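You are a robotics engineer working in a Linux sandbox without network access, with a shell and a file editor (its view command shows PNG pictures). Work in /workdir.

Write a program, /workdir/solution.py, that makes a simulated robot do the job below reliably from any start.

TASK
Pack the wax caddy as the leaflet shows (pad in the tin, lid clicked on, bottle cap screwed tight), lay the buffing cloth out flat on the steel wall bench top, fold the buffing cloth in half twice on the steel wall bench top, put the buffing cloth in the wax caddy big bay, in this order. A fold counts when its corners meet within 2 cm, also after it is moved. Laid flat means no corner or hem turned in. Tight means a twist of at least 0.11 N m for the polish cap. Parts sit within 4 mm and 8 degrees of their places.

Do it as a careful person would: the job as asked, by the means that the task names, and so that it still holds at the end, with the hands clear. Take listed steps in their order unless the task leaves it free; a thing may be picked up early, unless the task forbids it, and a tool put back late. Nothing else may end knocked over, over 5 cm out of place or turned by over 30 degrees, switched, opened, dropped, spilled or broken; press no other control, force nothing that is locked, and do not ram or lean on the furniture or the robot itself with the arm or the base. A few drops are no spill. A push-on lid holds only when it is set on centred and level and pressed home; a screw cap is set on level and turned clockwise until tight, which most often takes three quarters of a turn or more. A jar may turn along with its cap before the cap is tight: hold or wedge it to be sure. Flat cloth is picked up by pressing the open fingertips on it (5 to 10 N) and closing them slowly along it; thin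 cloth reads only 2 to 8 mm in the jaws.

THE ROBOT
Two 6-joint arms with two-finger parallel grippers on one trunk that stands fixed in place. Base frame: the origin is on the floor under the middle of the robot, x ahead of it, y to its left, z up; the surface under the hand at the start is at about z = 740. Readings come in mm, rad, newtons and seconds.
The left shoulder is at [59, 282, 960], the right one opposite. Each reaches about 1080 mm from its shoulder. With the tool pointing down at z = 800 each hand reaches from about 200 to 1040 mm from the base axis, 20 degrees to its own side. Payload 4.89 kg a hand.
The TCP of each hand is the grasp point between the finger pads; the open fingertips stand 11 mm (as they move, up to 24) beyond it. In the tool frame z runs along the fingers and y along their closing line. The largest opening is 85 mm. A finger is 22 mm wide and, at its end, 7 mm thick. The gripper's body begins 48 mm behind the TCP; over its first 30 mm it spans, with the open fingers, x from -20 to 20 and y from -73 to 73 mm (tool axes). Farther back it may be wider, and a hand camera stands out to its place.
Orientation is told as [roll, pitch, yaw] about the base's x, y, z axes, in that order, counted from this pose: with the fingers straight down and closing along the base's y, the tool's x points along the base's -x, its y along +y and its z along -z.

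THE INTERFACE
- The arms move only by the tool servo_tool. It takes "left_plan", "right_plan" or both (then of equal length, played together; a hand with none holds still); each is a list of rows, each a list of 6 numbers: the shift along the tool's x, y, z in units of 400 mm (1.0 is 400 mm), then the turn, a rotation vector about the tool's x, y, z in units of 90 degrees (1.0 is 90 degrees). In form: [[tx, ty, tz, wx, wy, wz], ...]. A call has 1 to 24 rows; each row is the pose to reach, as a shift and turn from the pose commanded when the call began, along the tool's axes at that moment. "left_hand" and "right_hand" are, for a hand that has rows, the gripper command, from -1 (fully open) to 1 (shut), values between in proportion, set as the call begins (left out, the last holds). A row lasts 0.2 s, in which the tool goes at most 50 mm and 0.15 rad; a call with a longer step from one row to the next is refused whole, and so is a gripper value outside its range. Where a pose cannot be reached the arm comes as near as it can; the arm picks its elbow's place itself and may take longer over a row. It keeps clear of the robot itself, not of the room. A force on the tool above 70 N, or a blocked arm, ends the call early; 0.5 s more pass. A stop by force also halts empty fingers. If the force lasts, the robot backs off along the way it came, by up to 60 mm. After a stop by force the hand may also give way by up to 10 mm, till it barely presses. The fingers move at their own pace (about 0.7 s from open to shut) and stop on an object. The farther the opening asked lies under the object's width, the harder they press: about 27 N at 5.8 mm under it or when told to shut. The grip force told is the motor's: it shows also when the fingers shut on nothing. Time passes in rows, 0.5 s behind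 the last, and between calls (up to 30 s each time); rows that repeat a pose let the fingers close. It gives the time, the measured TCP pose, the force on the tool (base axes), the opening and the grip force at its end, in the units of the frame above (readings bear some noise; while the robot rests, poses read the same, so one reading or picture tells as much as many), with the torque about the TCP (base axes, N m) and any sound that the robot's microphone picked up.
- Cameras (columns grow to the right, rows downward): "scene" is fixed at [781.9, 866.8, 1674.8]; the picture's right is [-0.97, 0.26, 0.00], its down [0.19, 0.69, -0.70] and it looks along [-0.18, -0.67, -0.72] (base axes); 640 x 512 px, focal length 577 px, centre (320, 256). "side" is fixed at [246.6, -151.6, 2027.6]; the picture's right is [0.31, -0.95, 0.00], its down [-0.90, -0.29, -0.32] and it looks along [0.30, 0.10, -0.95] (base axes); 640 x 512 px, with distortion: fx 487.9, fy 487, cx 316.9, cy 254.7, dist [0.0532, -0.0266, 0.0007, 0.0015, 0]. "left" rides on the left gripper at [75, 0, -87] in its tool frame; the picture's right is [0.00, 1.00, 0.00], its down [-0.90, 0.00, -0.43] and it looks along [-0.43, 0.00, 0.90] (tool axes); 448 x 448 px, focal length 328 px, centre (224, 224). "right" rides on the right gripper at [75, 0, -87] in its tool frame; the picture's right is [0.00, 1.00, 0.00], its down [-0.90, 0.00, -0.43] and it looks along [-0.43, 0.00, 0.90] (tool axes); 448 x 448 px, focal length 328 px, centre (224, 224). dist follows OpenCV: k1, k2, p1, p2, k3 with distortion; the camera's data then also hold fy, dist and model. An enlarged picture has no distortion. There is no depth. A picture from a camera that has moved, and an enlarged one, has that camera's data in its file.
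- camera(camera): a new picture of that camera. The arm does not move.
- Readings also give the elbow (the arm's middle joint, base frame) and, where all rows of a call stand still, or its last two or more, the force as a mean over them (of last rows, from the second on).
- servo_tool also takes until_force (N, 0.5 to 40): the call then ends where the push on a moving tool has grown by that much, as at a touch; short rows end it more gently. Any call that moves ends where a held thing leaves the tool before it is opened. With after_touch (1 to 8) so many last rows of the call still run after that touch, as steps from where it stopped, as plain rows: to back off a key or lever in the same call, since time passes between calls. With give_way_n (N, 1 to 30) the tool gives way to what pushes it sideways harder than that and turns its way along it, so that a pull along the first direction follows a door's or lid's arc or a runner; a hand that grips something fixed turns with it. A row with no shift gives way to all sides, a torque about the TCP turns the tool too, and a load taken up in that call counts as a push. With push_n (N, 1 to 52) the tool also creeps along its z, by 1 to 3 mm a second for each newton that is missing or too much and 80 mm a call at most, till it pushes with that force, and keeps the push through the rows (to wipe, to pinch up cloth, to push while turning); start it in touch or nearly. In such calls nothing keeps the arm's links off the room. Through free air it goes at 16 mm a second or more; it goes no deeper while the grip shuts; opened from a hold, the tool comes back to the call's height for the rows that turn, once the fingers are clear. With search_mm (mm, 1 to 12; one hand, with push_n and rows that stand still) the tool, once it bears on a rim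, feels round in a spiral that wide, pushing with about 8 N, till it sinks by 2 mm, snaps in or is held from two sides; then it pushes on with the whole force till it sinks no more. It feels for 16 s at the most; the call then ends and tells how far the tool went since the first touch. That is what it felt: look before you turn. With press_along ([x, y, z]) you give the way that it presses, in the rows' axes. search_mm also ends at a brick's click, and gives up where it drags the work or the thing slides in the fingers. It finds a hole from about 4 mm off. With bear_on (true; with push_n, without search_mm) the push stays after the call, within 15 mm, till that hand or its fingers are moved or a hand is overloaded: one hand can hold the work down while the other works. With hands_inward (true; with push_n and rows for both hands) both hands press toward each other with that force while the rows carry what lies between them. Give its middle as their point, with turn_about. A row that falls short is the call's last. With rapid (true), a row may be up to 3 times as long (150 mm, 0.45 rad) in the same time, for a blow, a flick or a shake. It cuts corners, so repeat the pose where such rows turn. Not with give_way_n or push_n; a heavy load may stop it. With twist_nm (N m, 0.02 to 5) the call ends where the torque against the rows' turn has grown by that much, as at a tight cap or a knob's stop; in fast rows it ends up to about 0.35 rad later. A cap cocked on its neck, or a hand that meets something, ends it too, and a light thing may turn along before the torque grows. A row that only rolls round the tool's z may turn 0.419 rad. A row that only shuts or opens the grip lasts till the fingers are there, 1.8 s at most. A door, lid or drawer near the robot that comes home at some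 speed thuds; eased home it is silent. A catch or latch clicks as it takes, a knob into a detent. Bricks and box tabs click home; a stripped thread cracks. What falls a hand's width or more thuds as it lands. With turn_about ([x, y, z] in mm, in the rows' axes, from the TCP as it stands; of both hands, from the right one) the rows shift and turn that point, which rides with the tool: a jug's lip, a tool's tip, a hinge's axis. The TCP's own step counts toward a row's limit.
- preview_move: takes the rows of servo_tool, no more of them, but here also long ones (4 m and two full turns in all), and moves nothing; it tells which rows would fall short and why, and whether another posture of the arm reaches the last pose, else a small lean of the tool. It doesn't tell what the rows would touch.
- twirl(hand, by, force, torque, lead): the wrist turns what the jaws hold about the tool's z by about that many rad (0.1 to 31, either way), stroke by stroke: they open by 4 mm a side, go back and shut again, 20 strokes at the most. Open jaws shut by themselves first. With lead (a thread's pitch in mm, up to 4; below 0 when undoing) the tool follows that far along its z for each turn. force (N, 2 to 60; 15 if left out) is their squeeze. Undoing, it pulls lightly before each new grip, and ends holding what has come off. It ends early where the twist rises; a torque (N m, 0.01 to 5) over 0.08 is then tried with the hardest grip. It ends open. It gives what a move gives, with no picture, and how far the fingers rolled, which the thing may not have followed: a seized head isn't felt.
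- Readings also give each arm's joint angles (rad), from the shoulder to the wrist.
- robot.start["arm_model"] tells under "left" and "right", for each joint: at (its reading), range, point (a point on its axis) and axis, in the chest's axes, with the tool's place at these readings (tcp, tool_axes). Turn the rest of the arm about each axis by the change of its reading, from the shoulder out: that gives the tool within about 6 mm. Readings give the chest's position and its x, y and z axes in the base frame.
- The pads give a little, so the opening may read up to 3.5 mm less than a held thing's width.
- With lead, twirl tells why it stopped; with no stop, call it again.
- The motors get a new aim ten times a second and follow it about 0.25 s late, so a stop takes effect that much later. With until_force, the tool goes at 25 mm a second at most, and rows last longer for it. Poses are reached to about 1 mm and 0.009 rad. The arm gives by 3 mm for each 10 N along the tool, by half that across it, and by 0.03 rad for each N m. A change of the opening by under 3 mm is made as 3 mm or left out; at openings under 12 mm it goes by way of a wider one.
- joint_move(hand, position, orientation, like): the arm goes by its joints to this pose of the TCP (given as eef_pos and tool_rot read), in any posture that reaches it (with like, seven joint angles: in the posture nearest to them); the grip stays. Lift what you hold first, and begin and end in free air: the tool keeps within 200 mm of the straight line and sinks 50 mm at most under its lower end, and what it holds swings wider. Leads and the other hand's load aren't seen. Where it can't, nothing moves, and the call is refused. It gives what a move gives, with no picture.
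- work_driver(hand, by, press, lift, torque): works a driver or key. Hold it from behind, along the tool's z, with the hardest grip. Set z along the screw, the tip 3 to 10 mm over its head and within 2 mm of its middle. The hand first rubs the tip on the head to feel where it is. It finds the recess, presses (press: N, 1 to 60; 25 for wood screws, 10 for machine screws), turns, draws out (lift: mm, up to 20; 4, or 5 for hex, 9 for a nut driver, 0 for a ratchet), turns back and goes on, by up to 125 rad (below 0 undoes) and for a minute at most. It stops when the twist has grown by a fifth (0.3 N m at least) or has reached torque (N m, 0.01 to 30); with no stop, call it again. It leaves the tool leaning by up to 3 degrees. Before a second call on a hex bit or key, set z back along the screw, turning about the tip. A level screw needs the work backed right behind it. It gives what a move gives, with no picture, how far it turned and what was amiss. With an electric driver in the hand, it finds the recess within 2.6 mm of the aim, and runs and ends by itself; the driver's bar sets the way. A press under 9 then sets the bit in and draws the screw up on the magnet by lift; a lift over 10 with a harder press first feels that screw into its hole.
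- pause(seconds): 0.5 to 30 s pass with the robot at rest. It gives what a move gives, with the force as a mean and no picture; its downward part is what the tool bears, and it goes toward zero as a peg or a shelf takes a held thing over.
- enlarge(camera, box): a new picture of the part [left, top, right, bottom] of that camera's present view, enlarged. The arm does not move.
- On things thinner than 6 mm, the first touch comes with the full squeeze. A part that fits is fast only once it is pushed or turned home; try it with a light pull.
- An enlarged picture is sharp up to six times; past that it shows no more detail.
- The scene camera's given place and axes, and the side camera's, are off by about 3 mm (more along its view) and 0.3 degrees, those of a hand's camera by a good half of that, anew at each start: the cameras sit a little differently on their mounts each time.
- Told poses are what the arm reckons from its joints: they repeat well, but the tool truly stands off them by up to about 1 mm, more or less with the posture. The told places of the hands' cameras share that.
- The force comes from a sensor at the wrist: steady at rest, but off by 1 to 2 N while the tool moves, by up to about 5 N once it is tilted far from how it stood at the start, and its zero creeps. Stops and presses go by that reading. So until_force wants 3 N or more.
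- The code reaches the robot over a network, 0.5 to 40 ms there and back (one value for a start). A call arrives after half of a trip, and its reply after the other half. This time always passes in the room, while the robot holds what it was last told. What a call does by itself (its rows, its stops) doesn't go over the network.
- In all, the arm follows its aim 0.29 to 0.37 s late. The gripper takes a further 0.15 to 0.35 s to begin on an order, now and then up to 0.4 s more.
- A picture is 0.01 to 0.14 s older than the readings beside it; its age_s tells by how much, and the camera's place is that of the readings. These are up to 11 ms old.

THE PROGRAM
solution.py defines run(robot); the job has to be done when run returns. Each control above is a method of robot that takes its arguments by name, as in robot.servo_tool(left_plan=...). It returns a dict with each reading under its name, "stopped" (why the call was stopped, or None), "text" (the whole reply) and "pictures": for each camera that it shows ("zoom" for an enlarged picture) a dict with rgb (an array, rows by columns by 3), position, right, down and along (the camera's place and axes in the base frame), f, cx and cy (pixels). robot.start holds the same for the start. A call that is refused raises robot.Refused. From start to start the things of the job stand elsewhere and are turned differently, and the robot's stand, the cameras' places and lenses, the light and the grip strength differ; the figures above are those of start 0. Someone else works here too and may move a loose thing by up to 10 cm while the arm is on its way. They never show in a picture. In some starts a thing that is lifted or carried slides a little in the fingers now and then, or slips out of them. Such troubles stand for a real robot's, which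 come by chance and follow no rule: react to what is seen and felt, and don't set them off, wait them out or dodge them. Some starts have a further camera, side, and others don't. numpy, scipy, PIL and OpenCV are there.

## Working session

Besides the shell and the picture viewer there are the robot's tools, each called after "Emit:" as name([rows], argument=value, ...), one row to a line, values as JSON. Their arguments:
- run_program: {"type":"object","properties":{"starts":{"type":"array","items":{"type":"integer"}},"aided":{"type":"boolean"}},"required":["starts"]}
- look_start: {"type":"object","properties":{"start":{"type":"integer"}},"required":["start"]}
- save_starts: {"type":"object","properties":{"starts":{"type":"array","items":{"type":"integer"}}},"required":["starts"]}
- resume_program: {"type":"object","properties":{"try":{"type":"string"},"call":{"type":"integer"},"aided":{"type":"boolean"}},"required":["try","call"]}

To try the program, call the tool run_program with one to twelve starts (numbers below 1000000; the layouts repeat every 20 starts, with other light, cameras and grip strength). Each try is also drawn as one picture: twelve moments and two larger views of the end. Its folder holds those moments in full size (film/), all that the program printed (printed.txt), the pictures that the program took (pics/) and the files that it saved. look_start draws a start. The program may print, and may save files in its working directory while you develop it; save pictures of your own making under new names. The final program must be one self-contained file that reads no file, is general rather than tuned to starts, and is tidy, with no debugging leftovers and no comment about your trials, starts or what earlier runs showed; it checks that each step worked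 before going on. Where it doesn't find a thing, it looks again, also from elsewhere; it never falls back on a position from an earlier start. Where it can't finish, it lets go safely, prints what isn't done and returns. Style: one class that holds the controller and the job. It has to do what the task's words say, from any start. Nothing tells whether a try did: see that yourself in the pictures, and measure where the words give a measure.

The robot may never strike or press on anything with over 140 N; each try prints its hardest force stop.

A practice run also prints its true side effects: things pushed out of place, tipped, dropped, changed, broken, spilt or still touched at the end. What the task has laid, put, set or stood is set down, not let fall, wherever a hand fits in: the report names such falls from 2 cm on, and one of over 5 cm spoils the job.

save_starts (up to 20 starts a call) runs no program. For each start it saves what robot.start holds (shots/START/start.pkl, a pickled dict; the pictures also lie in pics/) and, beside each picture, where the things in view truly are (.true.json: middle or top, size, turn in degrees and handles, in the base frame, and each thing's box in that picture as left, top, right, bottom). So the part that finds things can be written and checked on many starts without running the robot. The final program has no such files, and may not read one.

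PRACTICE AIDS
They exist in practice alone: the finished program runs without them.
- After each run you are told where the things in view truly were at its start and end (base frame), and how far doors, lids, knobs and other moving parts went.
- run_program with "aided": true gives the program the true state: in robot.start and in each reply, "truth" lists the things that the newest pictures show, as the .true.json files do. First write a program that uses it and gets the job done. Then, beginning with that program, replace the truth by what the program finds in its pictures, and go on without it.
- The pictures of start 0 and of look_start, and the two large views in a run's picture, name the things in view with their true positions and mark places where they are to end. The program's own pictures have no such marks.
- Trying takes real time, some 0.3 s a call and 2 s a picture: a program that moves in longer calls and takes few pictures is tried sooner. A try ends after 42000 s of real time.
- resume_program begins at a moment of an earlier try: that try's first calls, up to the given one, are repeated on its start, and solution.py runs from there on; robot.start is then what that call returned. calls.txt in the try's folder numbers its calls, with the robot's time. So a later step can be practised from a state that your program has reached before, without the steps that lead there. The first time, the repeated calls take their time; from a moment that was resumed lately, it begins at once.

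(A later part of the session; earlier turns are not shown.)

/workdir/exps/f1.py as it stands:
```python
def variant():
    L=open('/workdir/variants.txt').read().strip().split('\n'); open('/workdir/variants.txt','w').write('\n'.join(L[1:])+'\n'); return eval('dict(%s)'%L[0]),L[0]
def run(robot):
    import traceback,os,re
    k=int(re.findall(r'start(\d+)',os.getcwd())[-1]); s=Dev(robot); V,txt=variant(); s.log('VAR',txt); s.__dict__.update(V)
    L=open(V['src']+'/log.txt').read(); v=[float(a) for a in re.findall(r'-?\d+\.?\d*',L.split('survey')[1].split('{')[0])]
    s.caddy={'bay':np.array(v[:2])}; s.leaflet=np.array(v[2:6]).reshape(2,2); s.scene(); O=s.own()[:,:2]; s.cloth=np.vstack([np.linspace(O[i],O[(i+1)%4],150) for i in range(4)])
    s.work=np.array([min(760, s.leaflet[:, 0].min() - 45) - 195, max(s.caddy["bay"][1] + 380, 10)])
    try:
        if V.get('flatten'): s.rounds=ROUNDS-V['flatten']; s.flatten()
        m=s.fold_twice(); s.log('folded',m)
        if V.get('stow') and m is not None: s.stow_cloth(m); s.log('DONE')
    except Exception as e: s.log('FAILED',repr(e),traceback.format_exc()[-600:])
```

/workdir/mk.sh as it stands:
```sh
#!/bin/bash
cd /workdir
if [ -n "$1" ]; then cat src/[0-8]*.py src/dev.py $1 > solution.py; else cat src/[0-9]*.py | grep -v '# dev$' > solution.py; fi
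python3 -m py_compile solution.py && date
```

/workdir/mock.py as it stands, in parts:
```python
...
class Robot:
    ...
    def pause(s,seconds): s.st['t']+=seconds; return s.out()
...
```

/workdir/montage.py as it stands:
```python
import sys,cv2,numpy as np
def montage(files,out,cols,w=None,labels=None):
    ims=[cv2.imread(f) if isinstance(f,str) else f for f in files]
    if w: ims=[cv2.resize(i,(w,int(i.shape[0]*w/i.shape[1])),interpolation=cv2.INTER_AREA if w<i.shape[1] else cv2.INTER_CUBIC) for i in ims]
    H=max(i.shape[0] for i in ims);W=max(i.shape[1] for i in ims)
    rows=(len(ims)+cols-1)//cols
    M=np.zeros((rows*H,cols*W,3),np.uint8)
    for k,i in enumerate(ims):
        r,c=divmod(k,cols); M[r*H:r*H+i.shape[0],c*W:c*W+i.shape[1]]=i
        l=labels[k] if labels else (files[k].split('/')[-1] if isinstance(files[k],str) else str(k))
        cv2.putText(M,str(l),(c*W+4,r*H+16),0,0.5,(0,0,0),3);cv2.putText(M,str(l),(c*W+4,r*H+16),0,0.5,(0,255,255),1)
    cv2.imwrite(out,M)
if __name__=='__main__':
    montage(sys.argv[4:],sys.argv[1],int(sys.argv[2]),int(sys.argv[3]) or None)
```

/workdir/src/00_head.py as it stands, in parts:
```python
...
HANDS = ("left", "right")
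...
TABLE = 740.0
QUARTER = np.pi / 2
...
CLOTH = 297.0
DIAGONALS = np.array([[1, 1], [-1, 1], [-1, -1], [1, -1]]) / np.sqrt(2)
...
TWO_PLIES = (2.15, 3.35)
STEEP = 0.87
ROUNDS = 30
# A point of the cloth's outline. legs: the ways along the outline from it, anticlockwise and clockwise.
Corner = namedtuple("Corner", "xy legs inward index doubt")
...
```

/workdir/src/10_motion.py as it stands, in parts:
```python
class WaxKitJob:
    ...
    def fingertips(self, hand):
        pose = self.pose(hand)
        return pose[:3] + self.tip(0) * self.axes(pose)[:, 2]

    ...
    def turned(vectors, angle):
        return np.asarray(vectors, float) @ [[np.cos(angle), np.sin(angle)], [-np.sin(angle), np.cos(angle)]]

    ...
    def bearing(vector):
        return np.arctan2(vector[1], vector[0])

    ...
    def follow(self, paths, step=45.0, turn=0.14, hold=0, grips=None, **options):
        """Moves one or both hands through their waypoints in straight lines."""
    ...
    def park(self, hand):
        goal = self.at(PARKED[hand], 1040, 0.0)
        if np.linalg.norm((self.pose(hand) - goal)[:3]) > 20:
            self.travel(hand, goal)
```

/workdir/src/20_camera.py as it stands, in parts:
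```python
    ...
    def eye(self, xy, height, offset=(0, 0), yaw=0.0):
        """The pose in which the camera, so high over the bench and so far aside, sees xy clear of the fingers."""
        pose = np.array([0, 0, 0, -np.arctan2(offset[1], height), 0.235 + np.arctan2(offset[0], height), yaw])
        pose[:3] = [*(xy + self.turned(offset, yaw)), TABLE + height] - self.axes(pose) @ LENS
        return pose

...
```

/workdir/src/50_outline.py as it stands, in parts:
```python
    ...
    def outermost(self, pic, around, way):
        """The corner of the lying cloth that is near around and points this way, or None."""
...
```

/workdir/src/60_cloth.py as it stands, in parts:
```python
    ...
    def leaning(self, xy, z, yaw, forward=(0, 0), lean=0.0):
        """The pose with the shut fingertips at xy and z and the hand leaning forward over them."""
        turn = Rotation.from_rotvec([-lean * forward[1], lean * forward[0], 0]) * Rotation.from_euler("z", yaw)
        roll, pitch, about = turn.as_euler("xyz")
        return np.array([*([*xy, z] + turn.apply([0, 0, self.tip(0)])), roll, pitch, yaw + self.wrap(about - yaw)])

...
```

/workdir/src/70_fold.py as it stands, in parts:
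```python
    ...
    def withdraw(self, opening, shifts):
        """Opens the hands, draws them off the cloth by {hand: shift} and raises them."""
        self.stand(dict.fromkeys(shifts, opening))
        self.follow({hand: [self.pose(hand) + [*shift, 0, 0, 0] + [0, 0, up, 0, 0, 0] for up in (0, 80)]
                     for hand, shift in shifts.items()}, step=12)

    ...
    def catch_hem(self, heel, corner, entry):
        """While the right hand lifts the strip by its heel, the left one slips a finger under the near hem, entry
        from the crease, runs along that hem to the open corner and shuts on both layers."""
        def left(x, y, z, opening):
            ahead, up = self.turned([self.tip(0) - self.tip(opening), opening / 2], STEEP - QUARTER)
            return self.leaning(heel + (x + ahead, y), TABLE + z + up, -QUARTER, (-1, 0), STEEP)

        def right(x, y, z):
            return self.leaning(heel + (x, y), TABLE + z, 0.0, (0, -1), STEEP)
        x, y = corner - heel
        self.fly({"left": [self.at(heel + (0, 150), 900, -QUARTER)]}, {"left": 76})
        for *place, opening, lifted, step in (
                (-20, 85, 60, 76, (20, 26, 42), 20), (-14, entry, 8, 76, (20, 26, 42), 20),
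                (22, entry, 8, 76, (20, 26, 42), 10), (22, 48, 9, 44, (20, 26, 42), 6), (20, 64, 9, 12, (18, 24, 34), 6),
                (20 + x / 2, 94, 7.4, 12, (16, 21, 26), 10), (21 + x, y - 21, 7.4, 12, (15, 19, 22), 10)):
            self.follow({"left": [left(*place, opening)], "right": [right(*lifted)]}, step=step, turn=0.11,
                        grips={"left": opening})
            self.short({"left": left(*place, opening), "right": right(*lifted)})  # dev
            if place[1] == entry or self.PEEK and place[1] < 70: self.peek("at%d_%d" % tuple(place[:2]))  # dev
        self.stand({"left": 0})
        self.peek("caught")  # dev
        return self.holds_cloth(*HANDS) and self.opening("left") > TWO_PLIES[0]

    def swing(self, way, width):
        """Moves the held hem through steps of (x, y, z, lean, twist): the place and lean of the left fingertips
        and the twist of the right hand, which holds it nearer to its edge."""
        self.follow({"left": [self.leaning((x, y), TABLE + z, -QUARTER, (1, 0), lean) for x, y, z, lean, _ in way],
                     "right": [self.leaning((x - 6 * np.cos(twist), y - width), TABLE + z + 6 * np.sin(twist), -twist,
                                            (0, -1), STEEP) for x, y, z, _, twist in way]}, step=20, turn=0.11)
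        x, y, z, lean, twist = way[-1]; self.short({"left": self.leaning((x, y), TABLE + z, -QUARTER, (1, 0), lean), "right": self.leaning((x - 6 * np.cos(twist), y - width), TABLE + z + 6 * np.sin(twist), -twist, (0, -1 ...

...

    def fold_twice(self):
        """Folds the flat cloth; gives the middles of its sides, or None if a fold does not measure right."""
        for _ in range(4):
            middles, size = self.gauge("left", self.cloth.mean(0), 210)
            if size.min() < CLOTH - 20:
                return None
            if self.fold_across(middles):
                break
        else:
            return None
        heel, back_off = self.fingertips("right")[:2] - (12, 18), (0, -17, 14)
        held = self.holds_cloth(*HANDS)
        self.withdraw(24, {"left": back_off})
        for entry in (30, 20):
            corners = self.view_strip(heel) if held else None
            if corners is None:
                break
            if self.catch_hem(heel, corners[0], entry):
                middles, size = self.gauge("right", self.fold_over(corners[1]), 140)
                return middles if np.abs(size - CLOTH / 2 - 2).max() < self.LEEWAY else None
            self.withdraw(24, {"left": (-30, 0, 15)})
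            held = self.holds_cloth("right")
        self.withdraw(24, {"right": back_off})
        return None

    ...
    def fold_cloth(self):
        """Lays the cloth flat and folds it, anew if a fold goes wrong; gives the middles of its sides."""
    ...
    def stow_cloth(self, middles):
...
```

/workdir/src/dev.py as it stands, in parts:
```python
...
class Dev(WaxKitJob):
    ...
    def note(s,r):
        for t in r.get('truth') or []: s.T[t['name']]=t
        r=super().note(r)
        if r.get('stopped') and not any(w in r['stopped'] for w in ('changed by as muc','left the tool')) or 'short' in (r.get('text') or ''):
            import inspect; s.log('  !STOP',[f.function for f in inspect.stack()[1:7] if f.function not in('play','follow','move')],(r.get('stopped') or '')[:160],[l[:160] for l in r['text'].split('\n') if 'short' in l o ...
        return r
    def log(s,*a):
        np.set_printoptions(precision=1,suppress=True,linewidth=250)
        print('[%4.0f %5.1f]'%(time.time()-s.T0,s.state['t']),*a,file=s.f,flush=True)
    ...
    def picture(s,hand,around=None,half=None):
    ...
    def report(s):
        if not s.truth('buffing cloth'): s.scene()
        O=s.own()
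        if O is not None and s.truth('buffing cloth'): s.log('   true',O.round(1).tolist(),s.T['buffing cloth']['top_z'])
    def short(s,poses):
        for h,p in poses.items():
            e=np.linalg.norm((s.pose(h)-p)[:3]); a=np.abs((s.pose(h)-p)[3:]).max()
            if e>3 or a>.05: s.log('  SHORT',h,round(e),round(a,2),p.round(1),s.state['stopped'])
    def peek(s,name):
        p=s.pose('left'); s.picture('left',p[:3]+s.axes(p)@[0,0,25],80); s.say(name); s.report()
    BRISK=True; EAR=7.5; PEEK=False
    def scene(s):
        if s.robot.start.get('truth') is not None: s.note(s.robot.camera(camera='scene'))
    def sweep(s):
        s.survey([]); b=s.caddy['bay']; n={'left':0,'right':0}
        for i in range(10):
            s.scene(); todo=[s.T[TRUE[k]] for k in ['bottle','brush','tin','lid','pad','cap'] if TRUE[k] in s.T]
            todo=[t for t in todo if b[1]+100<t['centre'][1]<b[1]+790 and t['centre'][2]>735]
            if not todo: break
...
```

View /workdir/m1.png

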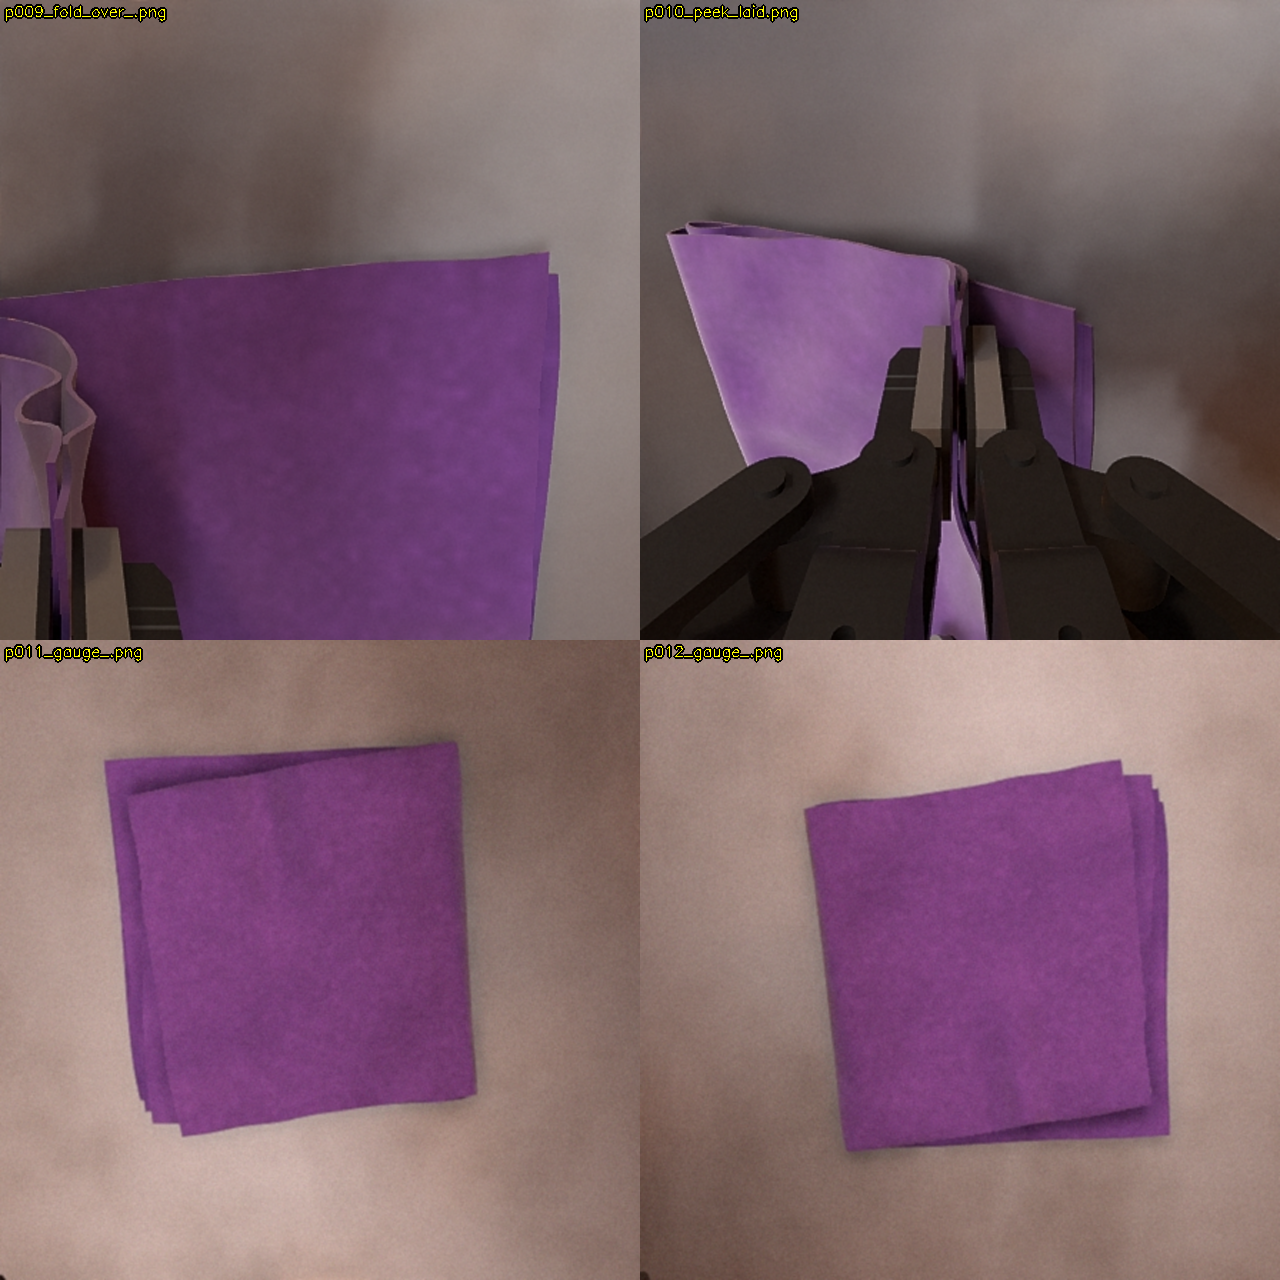

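```bash
cd /workdir && cp -r src /tmp/src_049 && python3 - <<'E'
import re
p='src/70_fold.py'; s=open(p).read()
a=s.index('    def swing('); b=s.index('    def fold_twice(')
s=s[:a]+'''    def swing(self, far, turn, width, *way):
        """Moves the held hem along the strip through steps of (x, z, lean, twist): the place of the left fingertips
        from the far corner, their lean, and the twist of the right hand, which holds the hem nearer to its edge."""
        ahead, aside = self.turned(np.eye(2), turn)
        paths = {hand: [] for hand in HANDS}
        for x, z, lean, twist in way:
            xy = far + x * ahead - INSET * aside
            paths["left"].append(self.leaning(xy, TABLE + z, turn - QUARTER, ahead, lean))
            paths["right"].append(self.leaning(xy - self.LEAD * np.cos(twist) * ahead - width * aside,
                                               TABLE + z + self.LEAD * np.sin(twist), turn - twist, -aside, STEEP))
        self.follow(paths, step=20, turn=0.11)
        self.short({hand: path[-1] for hand, path in paths.items()})  # dev

    def fold_over(self, far):
        """Draws the strip back from the leaflet and lays the held hem over onto the far one, which the left camera
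        keeps in sight; gives the middle of the folded cloth."""
        y = self.fingertips("left")[1]
        width = y - self.fingertips("right")[1]
        far = np.array([min(far[0] - 40, self.leaflet[:, 0].min() - 150), y + INSET])
        near = far - (CLOTH - 10, 0)
        self.swing(far, 0.0, width, (-270, 20, -0.35, 0.3), (-222, 83, -0.5, 0.87))
        for step in self.ARC:
            self.note(self.robot.pause(seconds=0.5))
            seen = self.outermost(self.picture("left", [*far, TABLE], 70), far, DIAGONALS[0])
            self.log("FAR expected", far, "seen", seen, "tips", self.fingertips("left")); self.report()  # dev
            far = far if seen is None else seen - 2
            self.swing(far, self.bearing(far - near), width, step)
        self.peek("laid")  # dev
        self.withdraw(15, {"left": (26, 0, 6), "right": (0, -24, 6)})
        return far - CLOTH / 4

'''+s[b:]
s=s.replace("(21 + x, y - 21, 7.4","(21 + x, y - 21, 7.4")
open(p,'w').write(s)
p='src/00_head.py'; s=open(p).read()
s=s.replace("STEEP = 0.87\n","STEEP = 0.87\nINSET = 22.5  # from the open corner to the left fingertips that hold the hem for the second fold\n")
open(p,'w').write(s)
p='src/dev.py'; s=open(p).read()
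s=s.replace("    BRISK=True; EAR=7.5; PEEK=False","    BRISK=True; EAR=7.5; PEEK=False; LEAD=9; ARC=((-141,137,-0.1,QUARTER),(-76,108,.3,2.0),(-43,60,.5,2.35),(-24,13,.6,2.7))")
open(p,'w').write(s)
p='exps/f1.py'; s=open(p).read()
s=s.replace("V.get('stow')","V.get('STOW')")
open(p,'w').write(s)
E
grep -n "def width" -A4 mock.py; cat mock2.py | head -40; ./mk.sh exps/f1.py; echo "src='/workdir/runs/046_start76',STOW=1" > variants.txt
```

```text
18:    def width(s,h):
19-        for t in s.st['truth']:
20-            if 'tilt' in t and np.linalg.norm(np.array(t['centre'][:2])-s.st[h+'_eef_pos'][:2])<8 and s.st[h+'_eef_pos'][2]<830: s.held[h]=t; return t['size'][0]
21-        return 2.
22-    def pause(s,seconds): s.st['t']+=seconds; return s.out()
"""smoke test: mock robot, vision of parts by truth, cloth pictures replayed from run 014"""
import sys,inspect,random
src=open('/workdir/mock.py').read().split("os.makedirs")[0]; exec(src)
sys.path.insert(0,'/workdir'); from off import load,TRUE
os.makedirs('/tmp/mock',exist_ok=True); os.chdir('/tmp/mock'); os.system('rm -f *')
ns=runpy.run_path('/workdir/solution.py'); J=ns['WaxKitJob']; g=J.pose.__globals__
r=Robot(0); T={t['name']:t for t in r.st['truth']}
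SEQ=sys.argv[1].split(',') if len(sys.argv)>1 else ['0/a0','0/b','0/c0','0/d0','1/c1','1/c2','1/d2']; GS=['1/d2','1/f1','1/f2','1/f3']; st={'v':-1,'i':0,'g':-1}
def picture(s,hand,around=None,half=None):
    fn=[f.function for f in inspect.stack()[1:4]]
    if 'spot_cloth' in fn: st['v']+=1; st['i']=0
    if 'spot_cloth' in fn or 'view_cloth' in fn:
        st['i']+=1; return load('/workdir/runs/014_start%s_%d'%(SEQ[min(st['v'],len(SEQ)-1)],st['i']-1))
    if 'gauge' in fn: st['g']+=1; return load('/workdir/runs/014_start%s_0'%GS[min(3,st['g']//2)])
    return load('/workdir/runs/014_start0/a0_0')
J.picture=picture
def survey(s,names):
    c=np.array(T['wax caddy']['centre'][:2]); s.caddy={k:c+v for k,v in g['CADDY'].items()}
    L=T['leaflet']; s.leaflet=np.array(L['centre'][:2])+s.turned([[-96.5,-210],[-96.5,210]],np.radians(L['yaw']+90))
    C=np.array(T['buffing cloth']['corners'])[:,:2]; s.cloth=np.vstack([np.linspace(C[i],C[(i+1)%4],150) for i in range(4)])
    for n in names: s.loose[n]=np.array(T[TRUE[n]]['centre'][:2])
J.survey=survey
def fit(s,pic,name,xy,z): s.last=1; return np.array([*xy,10.])
J.fit_circle=fit
J.find_part=lambda s,v,n,lo,hi:np.array(T[TRUE[n]]['centre'][:2])
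GG={'n':0}
def gauge(s,hand,around,half):
    n=GG['n']; GG['n']+=1
    sz=np.array([(297,297),(152,152),(152,152)][min(n,2)],float); c=np.array(s.work if n<2 else s.caddy['bay'])+(3,2)
    if n==0: c=c+(30,20)
    s.fly({hand: s.detour(hand, s.eye(c, 400, yaw=-np.pi/2), 900)})
    C=c+np.array([[1,1],[-1,1],[-1,-1],[1,-1]])*sz/2; s.cloth=np.vstack([np.linspace(C[i],C[(i+1)%4],150) for i in range(4)])
    return (C+np.roll(C,-1,0))/2,sz
J.gauge=gauge
J.outermost=lambda s,p,a,w:np.array(a,float)
_sp=J.spot_cloth
J.spot_cloth=lambda s,h,a,half: _sp(s,h,a,half) if h=='left' else (None,a)
_so=r.servo_tool
def servo(**k):
    if k.get('until_force')==3: k={a:([[v*.1 for v in row] for row in b] if a.endswith('plan') else b) for a,b in k.items()}
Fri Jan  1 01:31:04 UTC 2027
```

```bash
cd /workdir && sed -i '21s/return 2\./return 2.5/' mock.py && sed -n 40,60p mock2.py && cat > exps/cloth.py <<'E'
ROUNDS=14
def run(robot):
    import traceback,os,re
    k=int((re.findall(r'start(\d+)',os.getcwd()) or [0])[-1]); s=Dev(robot); s.EAR=(7.5,5.0)[k%2]; s.LEEWAY=30; s.log('VAR',s.EAR)
    try:
        s.sweep(); s.stow_cloth(s.fold_cloth()); s.log('DONE')
    except Exception as e: s.log('FAILED',repr(e),traceback.format_exc()[-600:])
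    for h in HANDS: s.park(h)
E
./mk.sh exps/cloth.py && python3 mock2.py 2>&1 | tail -5; tail -n 22 /tmp/mock/log.txt | cut -c1-200; ./mk.sh exps/f1.py
```

```text
    if k.get('until_force')==3: k={a:([[v*.1 for v in row] for row in b] if a.endswith('plan') else b) for a,b in k.items()}
    o=_so(**k)
    if k.get('push_n')==48: o['right_wrist_torque']=[0,0,.2]; 
    if k.get('push_n')==30: o['text']='heard: snap'
    return o
r.servo_tool=servo
ns['run'](r); print('mock ok',r.n,'calls',round(r.st['t']),'s')
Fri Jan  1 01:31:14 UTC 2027
joint7 right 3.01 [593.6, -29.5, 821.9]
joint7 right 3.29 [611.4, -31.8, 772.3]
joint7 right 3.29 [611.4, -31.8, 772.3]
joint7 right 3.25 [611.4, -55.8, 858.3]
mock ok 186 calls 265 s
[   6 212.1]    true [[843.0, 354.0, 741.0], [905.0, 299.0, 758.0], [734.0, 218.0, 742.0], [780.0, 389.0, 741.0]] 804.0
[   6 217.2] at-14_30 | l [381.9, 5.0, 786.4] F[0.0, 0.0, 0.0] o76.0 g0.0 | r [402.5, -17.3, 797.5] F[0.0, 0.0, 0.0] o2.5 g0.0  
[   6 217.2]    true [[843.0, 354.0, 741.0], [905.0, 299.0, 758.0], [734.0, 218.0, 742.0], [780.0, 389.0, 741.0]] 804.0
[   6 218.5] at22_30 | l [417.9, 5.0, 786.4] F[0.0, 0.0, 0.0] o76.0 g0.0 | r [402.5, -17.3, 797.5] F[0.0, 0.0, 0.0] o2.5 g0.0  
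[   6 218.5]    true [[843.0, 354.0, 741.0], [905.0, 299.0, 758.0], [734.0, 218.0, 742.0], [780.0, 389.0, 741.0]] 804.0
[   6 224.6] caught | l [388.8, 102.5, 767.7] F[0.0, 0.0, 0.0] o2.5 g0.0 | r [397.5, -24.3, 777.5] F[0.0, 0.0, 0.0] o2.5 g0.0  
[   6 224.6]    true [[843.0, 354.0, 741.0], [905.0, 299.0, 758.0], [734.0, 218.0, 742.0], [780.0, 389.0, 741.0]] 804.0
[   6 227.8] FAR expected [639.5 125. ] seen [639.5 125. ] tips [417.5 102.5 823. ]
[   6 227.8]    true [[843.0, 354.0, 741.0], [905.0, 299.0, 758.0], [734.0, 218.0, 742.0], [780.0, 389.0, 741.0]] 804.0
[   6 231.0] FAR expected [637.5 123. ] seen [637.5 123. ] tips [496.4 101.5 877. ]
[   6 231.0]    true [[843.0, 354.0, 741.0], [905.0, 299.0, 758.0], [734.0, 218.0, 742.0], [780.0, 389.0, 741.0]] 804.0
[   6 233.6] FAR expected [635.5 121. ] seen [635.5 121. ] tips [559.2  99.6 848. ]
[   6 233.6]    true [[843.0, 354.0, 741.0], [905.0, 299.0, 758.0], [734.0, 218.0, 742.0], [780.0, 389.0, 741.0]] 804.0
[   6 235.6] FAR expected [633.5 119. ] seen [633.5 119. ] tips [590.   97.4 800. ]
[   6 235.6]    true [[843.0, 354.0, 741.0], [905.0, 299.0, 758.0], [734.0, 218.0, 742.0], [780.0, 389.0, 741.0]] 804.0
[   6 236.9] laid | l [620.4, 94.8, 772.8] F[0.0, 0.0, 0.0] o2.5 g0.0 | r [611.4, -31.8, 772.3] F[0.0, 0.0, 0.0] o2.5 g0.0  
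[   6 236.9]    true [[843.0, 354.0, 741.0], [905.0, 299.0, 758.0], [734.0, 218.0, 742.0], [780.0, 389.0, 741.0]] 804.0
[   6 242.0] spots {'right': (array([516., -40.]), 45)}
[   6 247.4] shut | r [516.0, -40.0, 767.0] F[0.0, 0.0, 0.0] o2.5 g0.0  
[   6 248.5] trial | r [516.0, -40.0, 782.0] F[0.0, 0.0, 0.0] o2.5 g0.0  
[   6 255.3] in bay | r [736.3, -425.3, 774.0] F[0.0, 0.0, 0.0] o2.5 g0.0  
[   6 261.1] DONE
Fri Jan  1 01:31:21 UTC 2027
```

Emit:
resume_program(try="046_start76", call=158, aided=true)

```text
start 76: the program ran to its end; ended at 316 s after 75 calls; force stops 0; side effects: none; picture: runs/050_start76/film.png
truly, at the start (base frame, mm): paste wax tin middle [390.0, 90.0, 759.0], turned -141.0 degrees; polish bottle middle [397.0, 353.0, 784.0], turned -170.0 degrees; detail brush middle [406.0, 175.0, 778.0], turned -149.0 degrees; applicator pad middle [581.0, 107.0, 748.0], turned -98.0 degrees; wax tin lid middle [497.0, 33.0, 752.0], turned 34.0 degrees; polish cap middle [483.0, 145.0, 748.0], turned -101.0 degrees; buffing cloth middle [722.0, 420.0, 756.0], its own corners [[801.0, 490.0, 741.0], [815.0, 385.0, 758.0], [606.0, 362.0, 741.0], [727.0, 507.0, 741.0]], 31% lying open; steel wall bench top top [580.0, 5.0, 740.0], turned -90.0 degrees; wax caddy big bay top [591.0, -330.0, 744.0], turned -90.0 degrees; leaflet middle [805.0, 26.0, 873.0], turned -92.0 degrees; wax caddy middle [630.0, -330.0, 755.0], turned -90.0 degrees
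truly, at the end (base frame, mm): paste wax tin middle [414.0, 555.0, 759.0], turned -144.0 degrees; polish bottle middle [274.0, 568.0, 784.0], turned -169.0 degrees; detail brush middle [344.0, 555.0, 778.0], turned -146.0 degrees; applicator pad middle [345.0, 486.0, 748.0], turned -101.0 degrees; wax tin lid middle [282.0, 469.0, 752.0], turned 35.0 degrees; polish cap middle [416.0, 486.0, 748.0], turned -102.0 degrees; buffing cloth middle [581.0, -325.0, 748.0], its own corners [[509.0, -249.0, 748.0], [512.0, -250.0, 745.0], [509.0, -265.0, 752.0], [520.0, -248.0, 752.0]], 27% lying open; steel wall bench top top [580.0, 5.0, 740.0], turned -90.0 degrees; wax caddy big bay top [591.0, -330.0, 744.0], turned -90.0 degrees; wax caddy middle [630.0, -330.0, 755.0], turned -90.0 degrees; wing nut middle [510.0, 820.0, 750.0], turned -90.0 degrees
```

```bash
cd /workdir && tail -n +14 runs/050_start76/log.txt | cut -c1-240; python3 montage.py m1.png 3 450 runs/050_start76/p*fold_over*.png runs/050_start76/p*laid*.png $(ls runs/050_start76/p*gauge*.png | tail -n 4)
```

```text
[ 413 255.0]    true [[654.0, 129.0, 745.0], [657.0, 122.0, 741.0], [373.0, 128.0, 761.0], [367.0, 125.0, 767.0]] 771.0
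[ 462 258.9] FAR expected [551.7 128.8] seen [557.3 136.5] tips [329.9 105.4 822.6]
[ 462 258.9]    true [[548.0, 136.0, 745.0], [551.0, 129.0, 741.0], [323.0, 127.0, 835.0], [320.0, 123.0, 842.0]] 844.0
[ 515 262.7] FAR expected [555.3 134.5] seen [548.3 136.6] tips [414.3 109.  877.4]
[ 515 262.7]    true [[544.0, 136.0, 745.0], [548.0, 130.0, 741.0], [412.0, 131.0, 892.0], [412.0, 127.0, 899.0]] 901.0
[ 561 266.0] FAR expected [546.3 134.6] seen [547.  136.7] tips [470.8 110.8 847.8]
[ 561 266.0]    true [[545.0, 136.0, 745.0], [548.0, 130.0, 741.0], [474.0, 132.0, 862.0], [477.0, 129.0, 868.0]] 870.0
[ 605 268.9] FAR expected [545.  134.7] seen [545.7 136.1] tips [502.4 111.6 799.9]
[ 605 268.9]    true [[545.0, 136.0, 745.0], [548.0, 130.0, 741.0], [509.0, 133.0, 813.0], [512.0, 130.0, 818.0]] 819.0
[ 630 270.3] laid | l [533.9, 111.5, 772.8] F[1.6, -1.3, -2.6] o2.4 g40.1 | r [531.3, -18.0, 772.1] F[-1.0, 1.4, 1.6] o2.4 g40.1  
[ 630 270.3]    true [[545.0, 136.0, 745.0], [548.0, 130.0, 741.0], [528.0, 133.0, 766.0], [532.0, 129.0, 770.0]] 770.0
[ 702 283.7] GAUGE p12 size [150.1 151.8] spread 16 [[554, 120, 743], [556, 114, 741], [543, 121, 747], [555, 115, 745]] mid [[480.7, 113.9], [412.5, 33.8], [492.6, -34.7], [560.8, 44.0]] diff [-3.2 -4.7]
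[ 702 283.7] folded [[480.7 113.9]
 [412.5  33.8]
 [492.6 -34.7]
 [560.8  44. ]]
[ 702 283.7] spots {'right': (array([441., -14.]), 49)}
[ 824 294.5] shut | r [440.6, -13.5, 769.2] F[0.3, 0.4, 7.1] o2.4 g13.7  
[ 835 295.7] trial | r [440.6, -14.2, 781.5] F[0.5, 0.0, -0.7] o2.4 g14.8  
[ 951 302.8] in bay | r [630.0, -373.8, 774.4] F[0.4, 0.6, 1.5] o2.0 g14.3  
[1038 315.7] GAUGE p15 size [153.1 157.3] spread 20 [[509, -249, 748], [512, -250, 745], [509, -265, 752], [520, -248, 752]] mid [[583.6, -248.6], [507.0, -326.7], [582.8, -401.5], [657.5, -324.6]] diff [-3.3 -4.7]
[1038 315.7] DONE
```

View /workdir/m1.png

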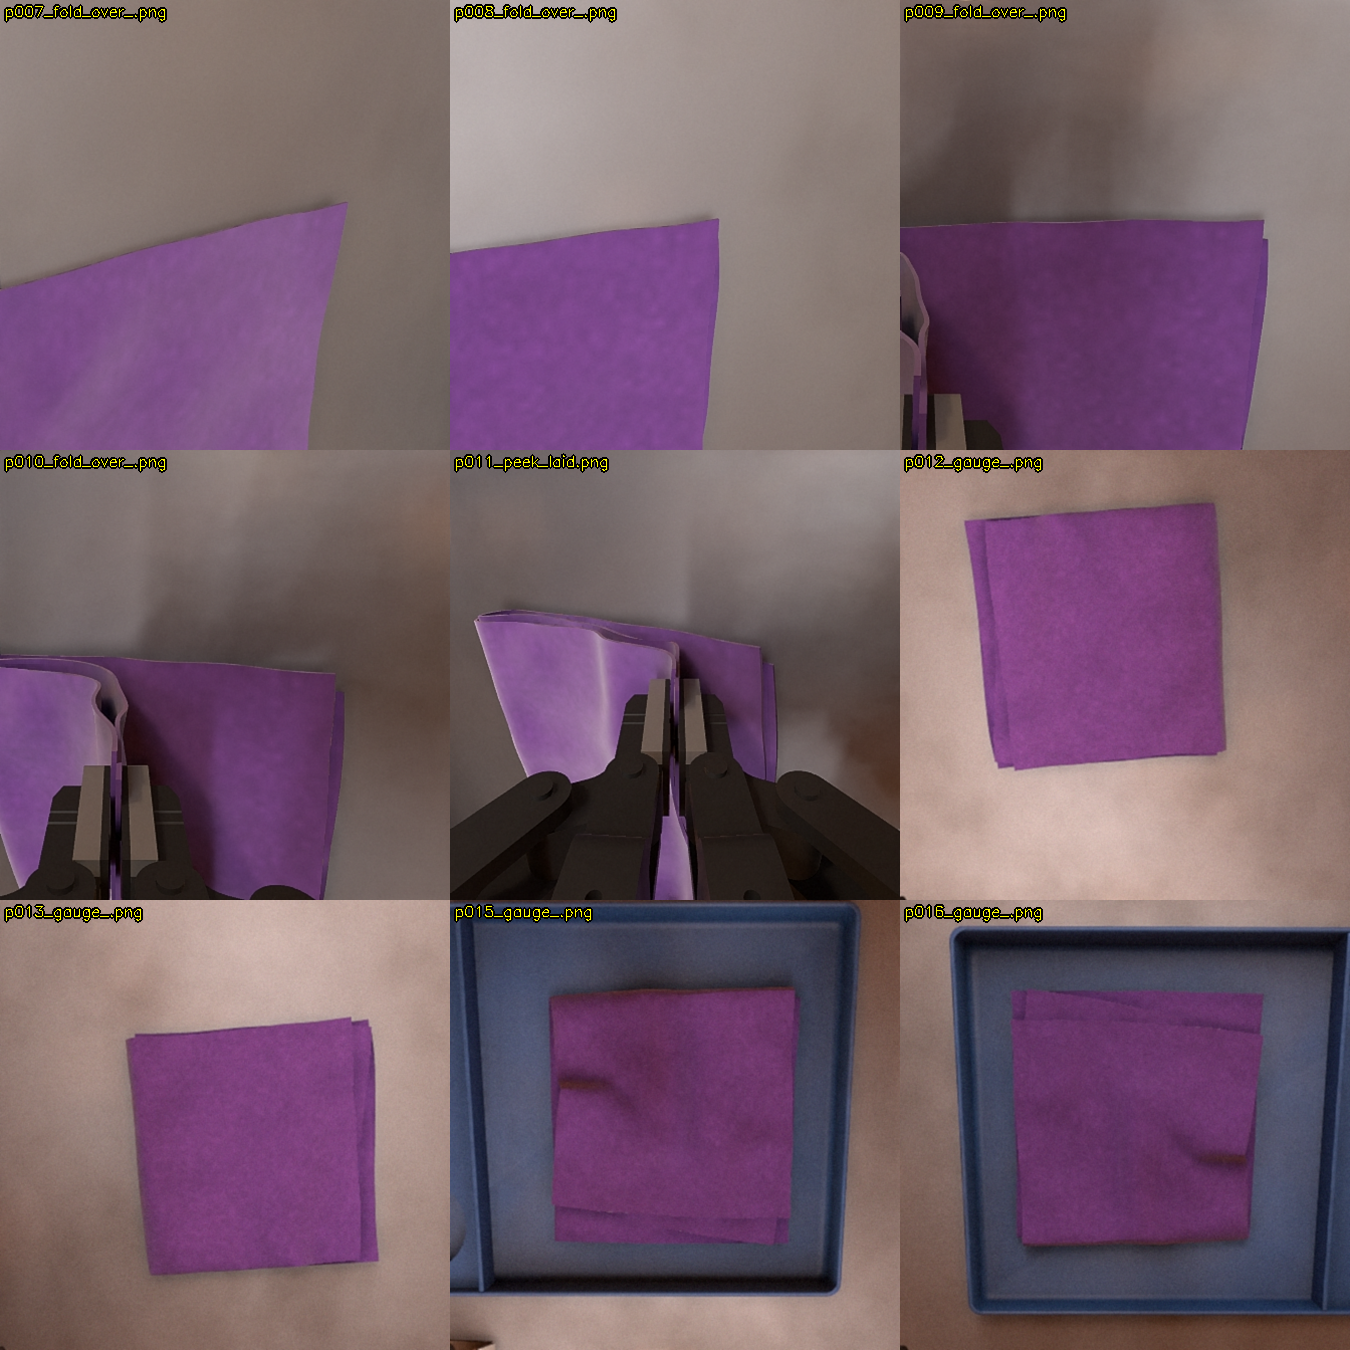

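```bash
cd /workdir; cat > st.py <<'E'
import sys,re,glob,json,numpy as np
np.set_printoptions(precision=0,suppress=True,linewidth=200)
def rel(line):
    O=np.array(json.loads(re.search(r'(\[\[-?\d+, .*?\]\])',line).group(1)),float); m=re.search(r'mid (\[\[.*?\]\])',line)
    M=np.array(json.loads(m.group(1))); ax=M[3]-M[1]; ax/=np.linalg.norm(ax); ay=np.array([-ax[1],ax[0]])
    d=O[:,:2].mean(0)-M.mean(0)
    if d@ax<0: ax,ay=ay,-ax
    R=O[:,:2]-O[:,:2].mean(0); return np.c_[R@ax,R@ay],O[:,2],np.linalg.norm(O-O[:,None],axis=2).max()
for run in sys.argv[1:]:
  for f in sorted(glob.glob('runs/%s_start*/log.txt'%run)):
    L=open(f).read().split('\n'); G=[(i,l) for i,l in enumerate(L) if 'GAUGE' in l and 'spread' in l]
    for (i,a),(j,b) in zip(G,G[1:]):
        if any('in bay' in l for l in L[i:j]):
            try:
                A,z,s=rel(a); B,z2,s2=rel(b); o=np.argsort(z)
                print(f[5:17],'%.0f -> %.0f'%(s,s2),'z',z[o]-740,'before',A[o].ravel(),'change',(B-A)[o].ravel(),[re.search(r' o[\d.]+ g[\d.]+',l).group(0) for l in L[i:j] if 'trial' in l or 'in bay' in l])
            except Exception as e: print(f,e,a[:200])
E
python3 st.py 026 046 050; grep -h "spread" runs/021*/log.txt | cut -c1-200 | tail -12
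```

```text
026_start53/ 24 -> 23 z [1. 2. 5. 7.] before [  8.  -7.   9.  -1. -12.   8.  -5.  -1.] change [ 4.  5. -5. -5.  7.  5. -6. -5.] [' o2.9 g14.1']
026_start55/ 21 -> 27 z [1. 1. 1. 2.] before [  6.  -2. -12.   2.  -2.   6.   7.  -6.] change [ 1.  6.  5.  6. -5. -3. -1. -9.] [' o1.9 g36.3']
026_start56/ 27 -> 29 z [1. 3. 3. 3.] before [ -8.   4.  -2.  -4.  14. -11.  -2.  11.] change [ 6.  5.  5.  4. -5. -6. -5. -3.] [' o2.4 g5.5']
026_start57/ 30 -> 31 z [1. 1. 1. 2.] before [ 12.  -8. -12.  10.   5. -13.  -5.  12.] change [-2. -2.  7.  5.  4.  1. -9. -4.] [' o3.8 g37.7']
026_start60/ 36 -> 33 z [1. 1. 3. 7.] before [ 13.  -8. -20.   6.  13.  -7.  -6.   9.] change [-0.  1.  6.  4. -2. -4. -3. -2.] [' o2.6 g4.0']
046_start76/ 63 -> 26 z [1. 4. 6. 7.] before [ 15.  -5.  14.   0. -46.   2.  17.   3.] change [-11.   6.  -7.   3.  28.  -3. -10.  -6.] [' o2.0 g11.0', ' o2.0 g11.0']
050_start76/ 16 -> 20 z [1. 3. 5. 7.] before [ 4. -4.  2.  2.  3. -3. -9.  4.] change [-1.  4.  2.  1.  2. -5. -3. -0.] [' o2.4 g14.8', ' o2.0 g14.3']
[ 123 189.9]    hung spread 32 [[317, 60, 758], [345, 54, 760], [337, 39, 744], [317, 54, 757]] 903.0
[ 160 193.2]    laid spread 27 [[419, 57, 742], [428, 53, 741], [407, 36, 741], [421, 52, 741]] 771.0
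[ 213 206.1] GAUGE p3 size [161.4 155. ] spread 28 [[418, 56, 742], [427, 52, 741], [405, 35, 741], [419, 51, 741]] mid [[490.6, 59.5], [409.7, -17.4], [487.5, -92.0], [565.9, -8.6]] diff [-0.5 -2.4]
[ 213 206.1]    FOLD2 spread 28 [[418, 56, 742], [427, 52, 741], [405, 35, 741], [419, 51, 741]] 764.0
[ 362 219.8]    rim spread 31 [[493, -248, 741], [502, -251, 741], [474, -264, 741], [494, -254, 741]] 814.0
[ 401 222.1]    bay spread 28 [[586, -362, 746], [594, -362, 745], [570, -376, 745], [589, -365, 745]] 775.0
[ 454 227.7]    END spread 28 [[584, -362, 746], [592, -363, 745], [569, -379, 745], [587, -365, 745]] 765.0
```

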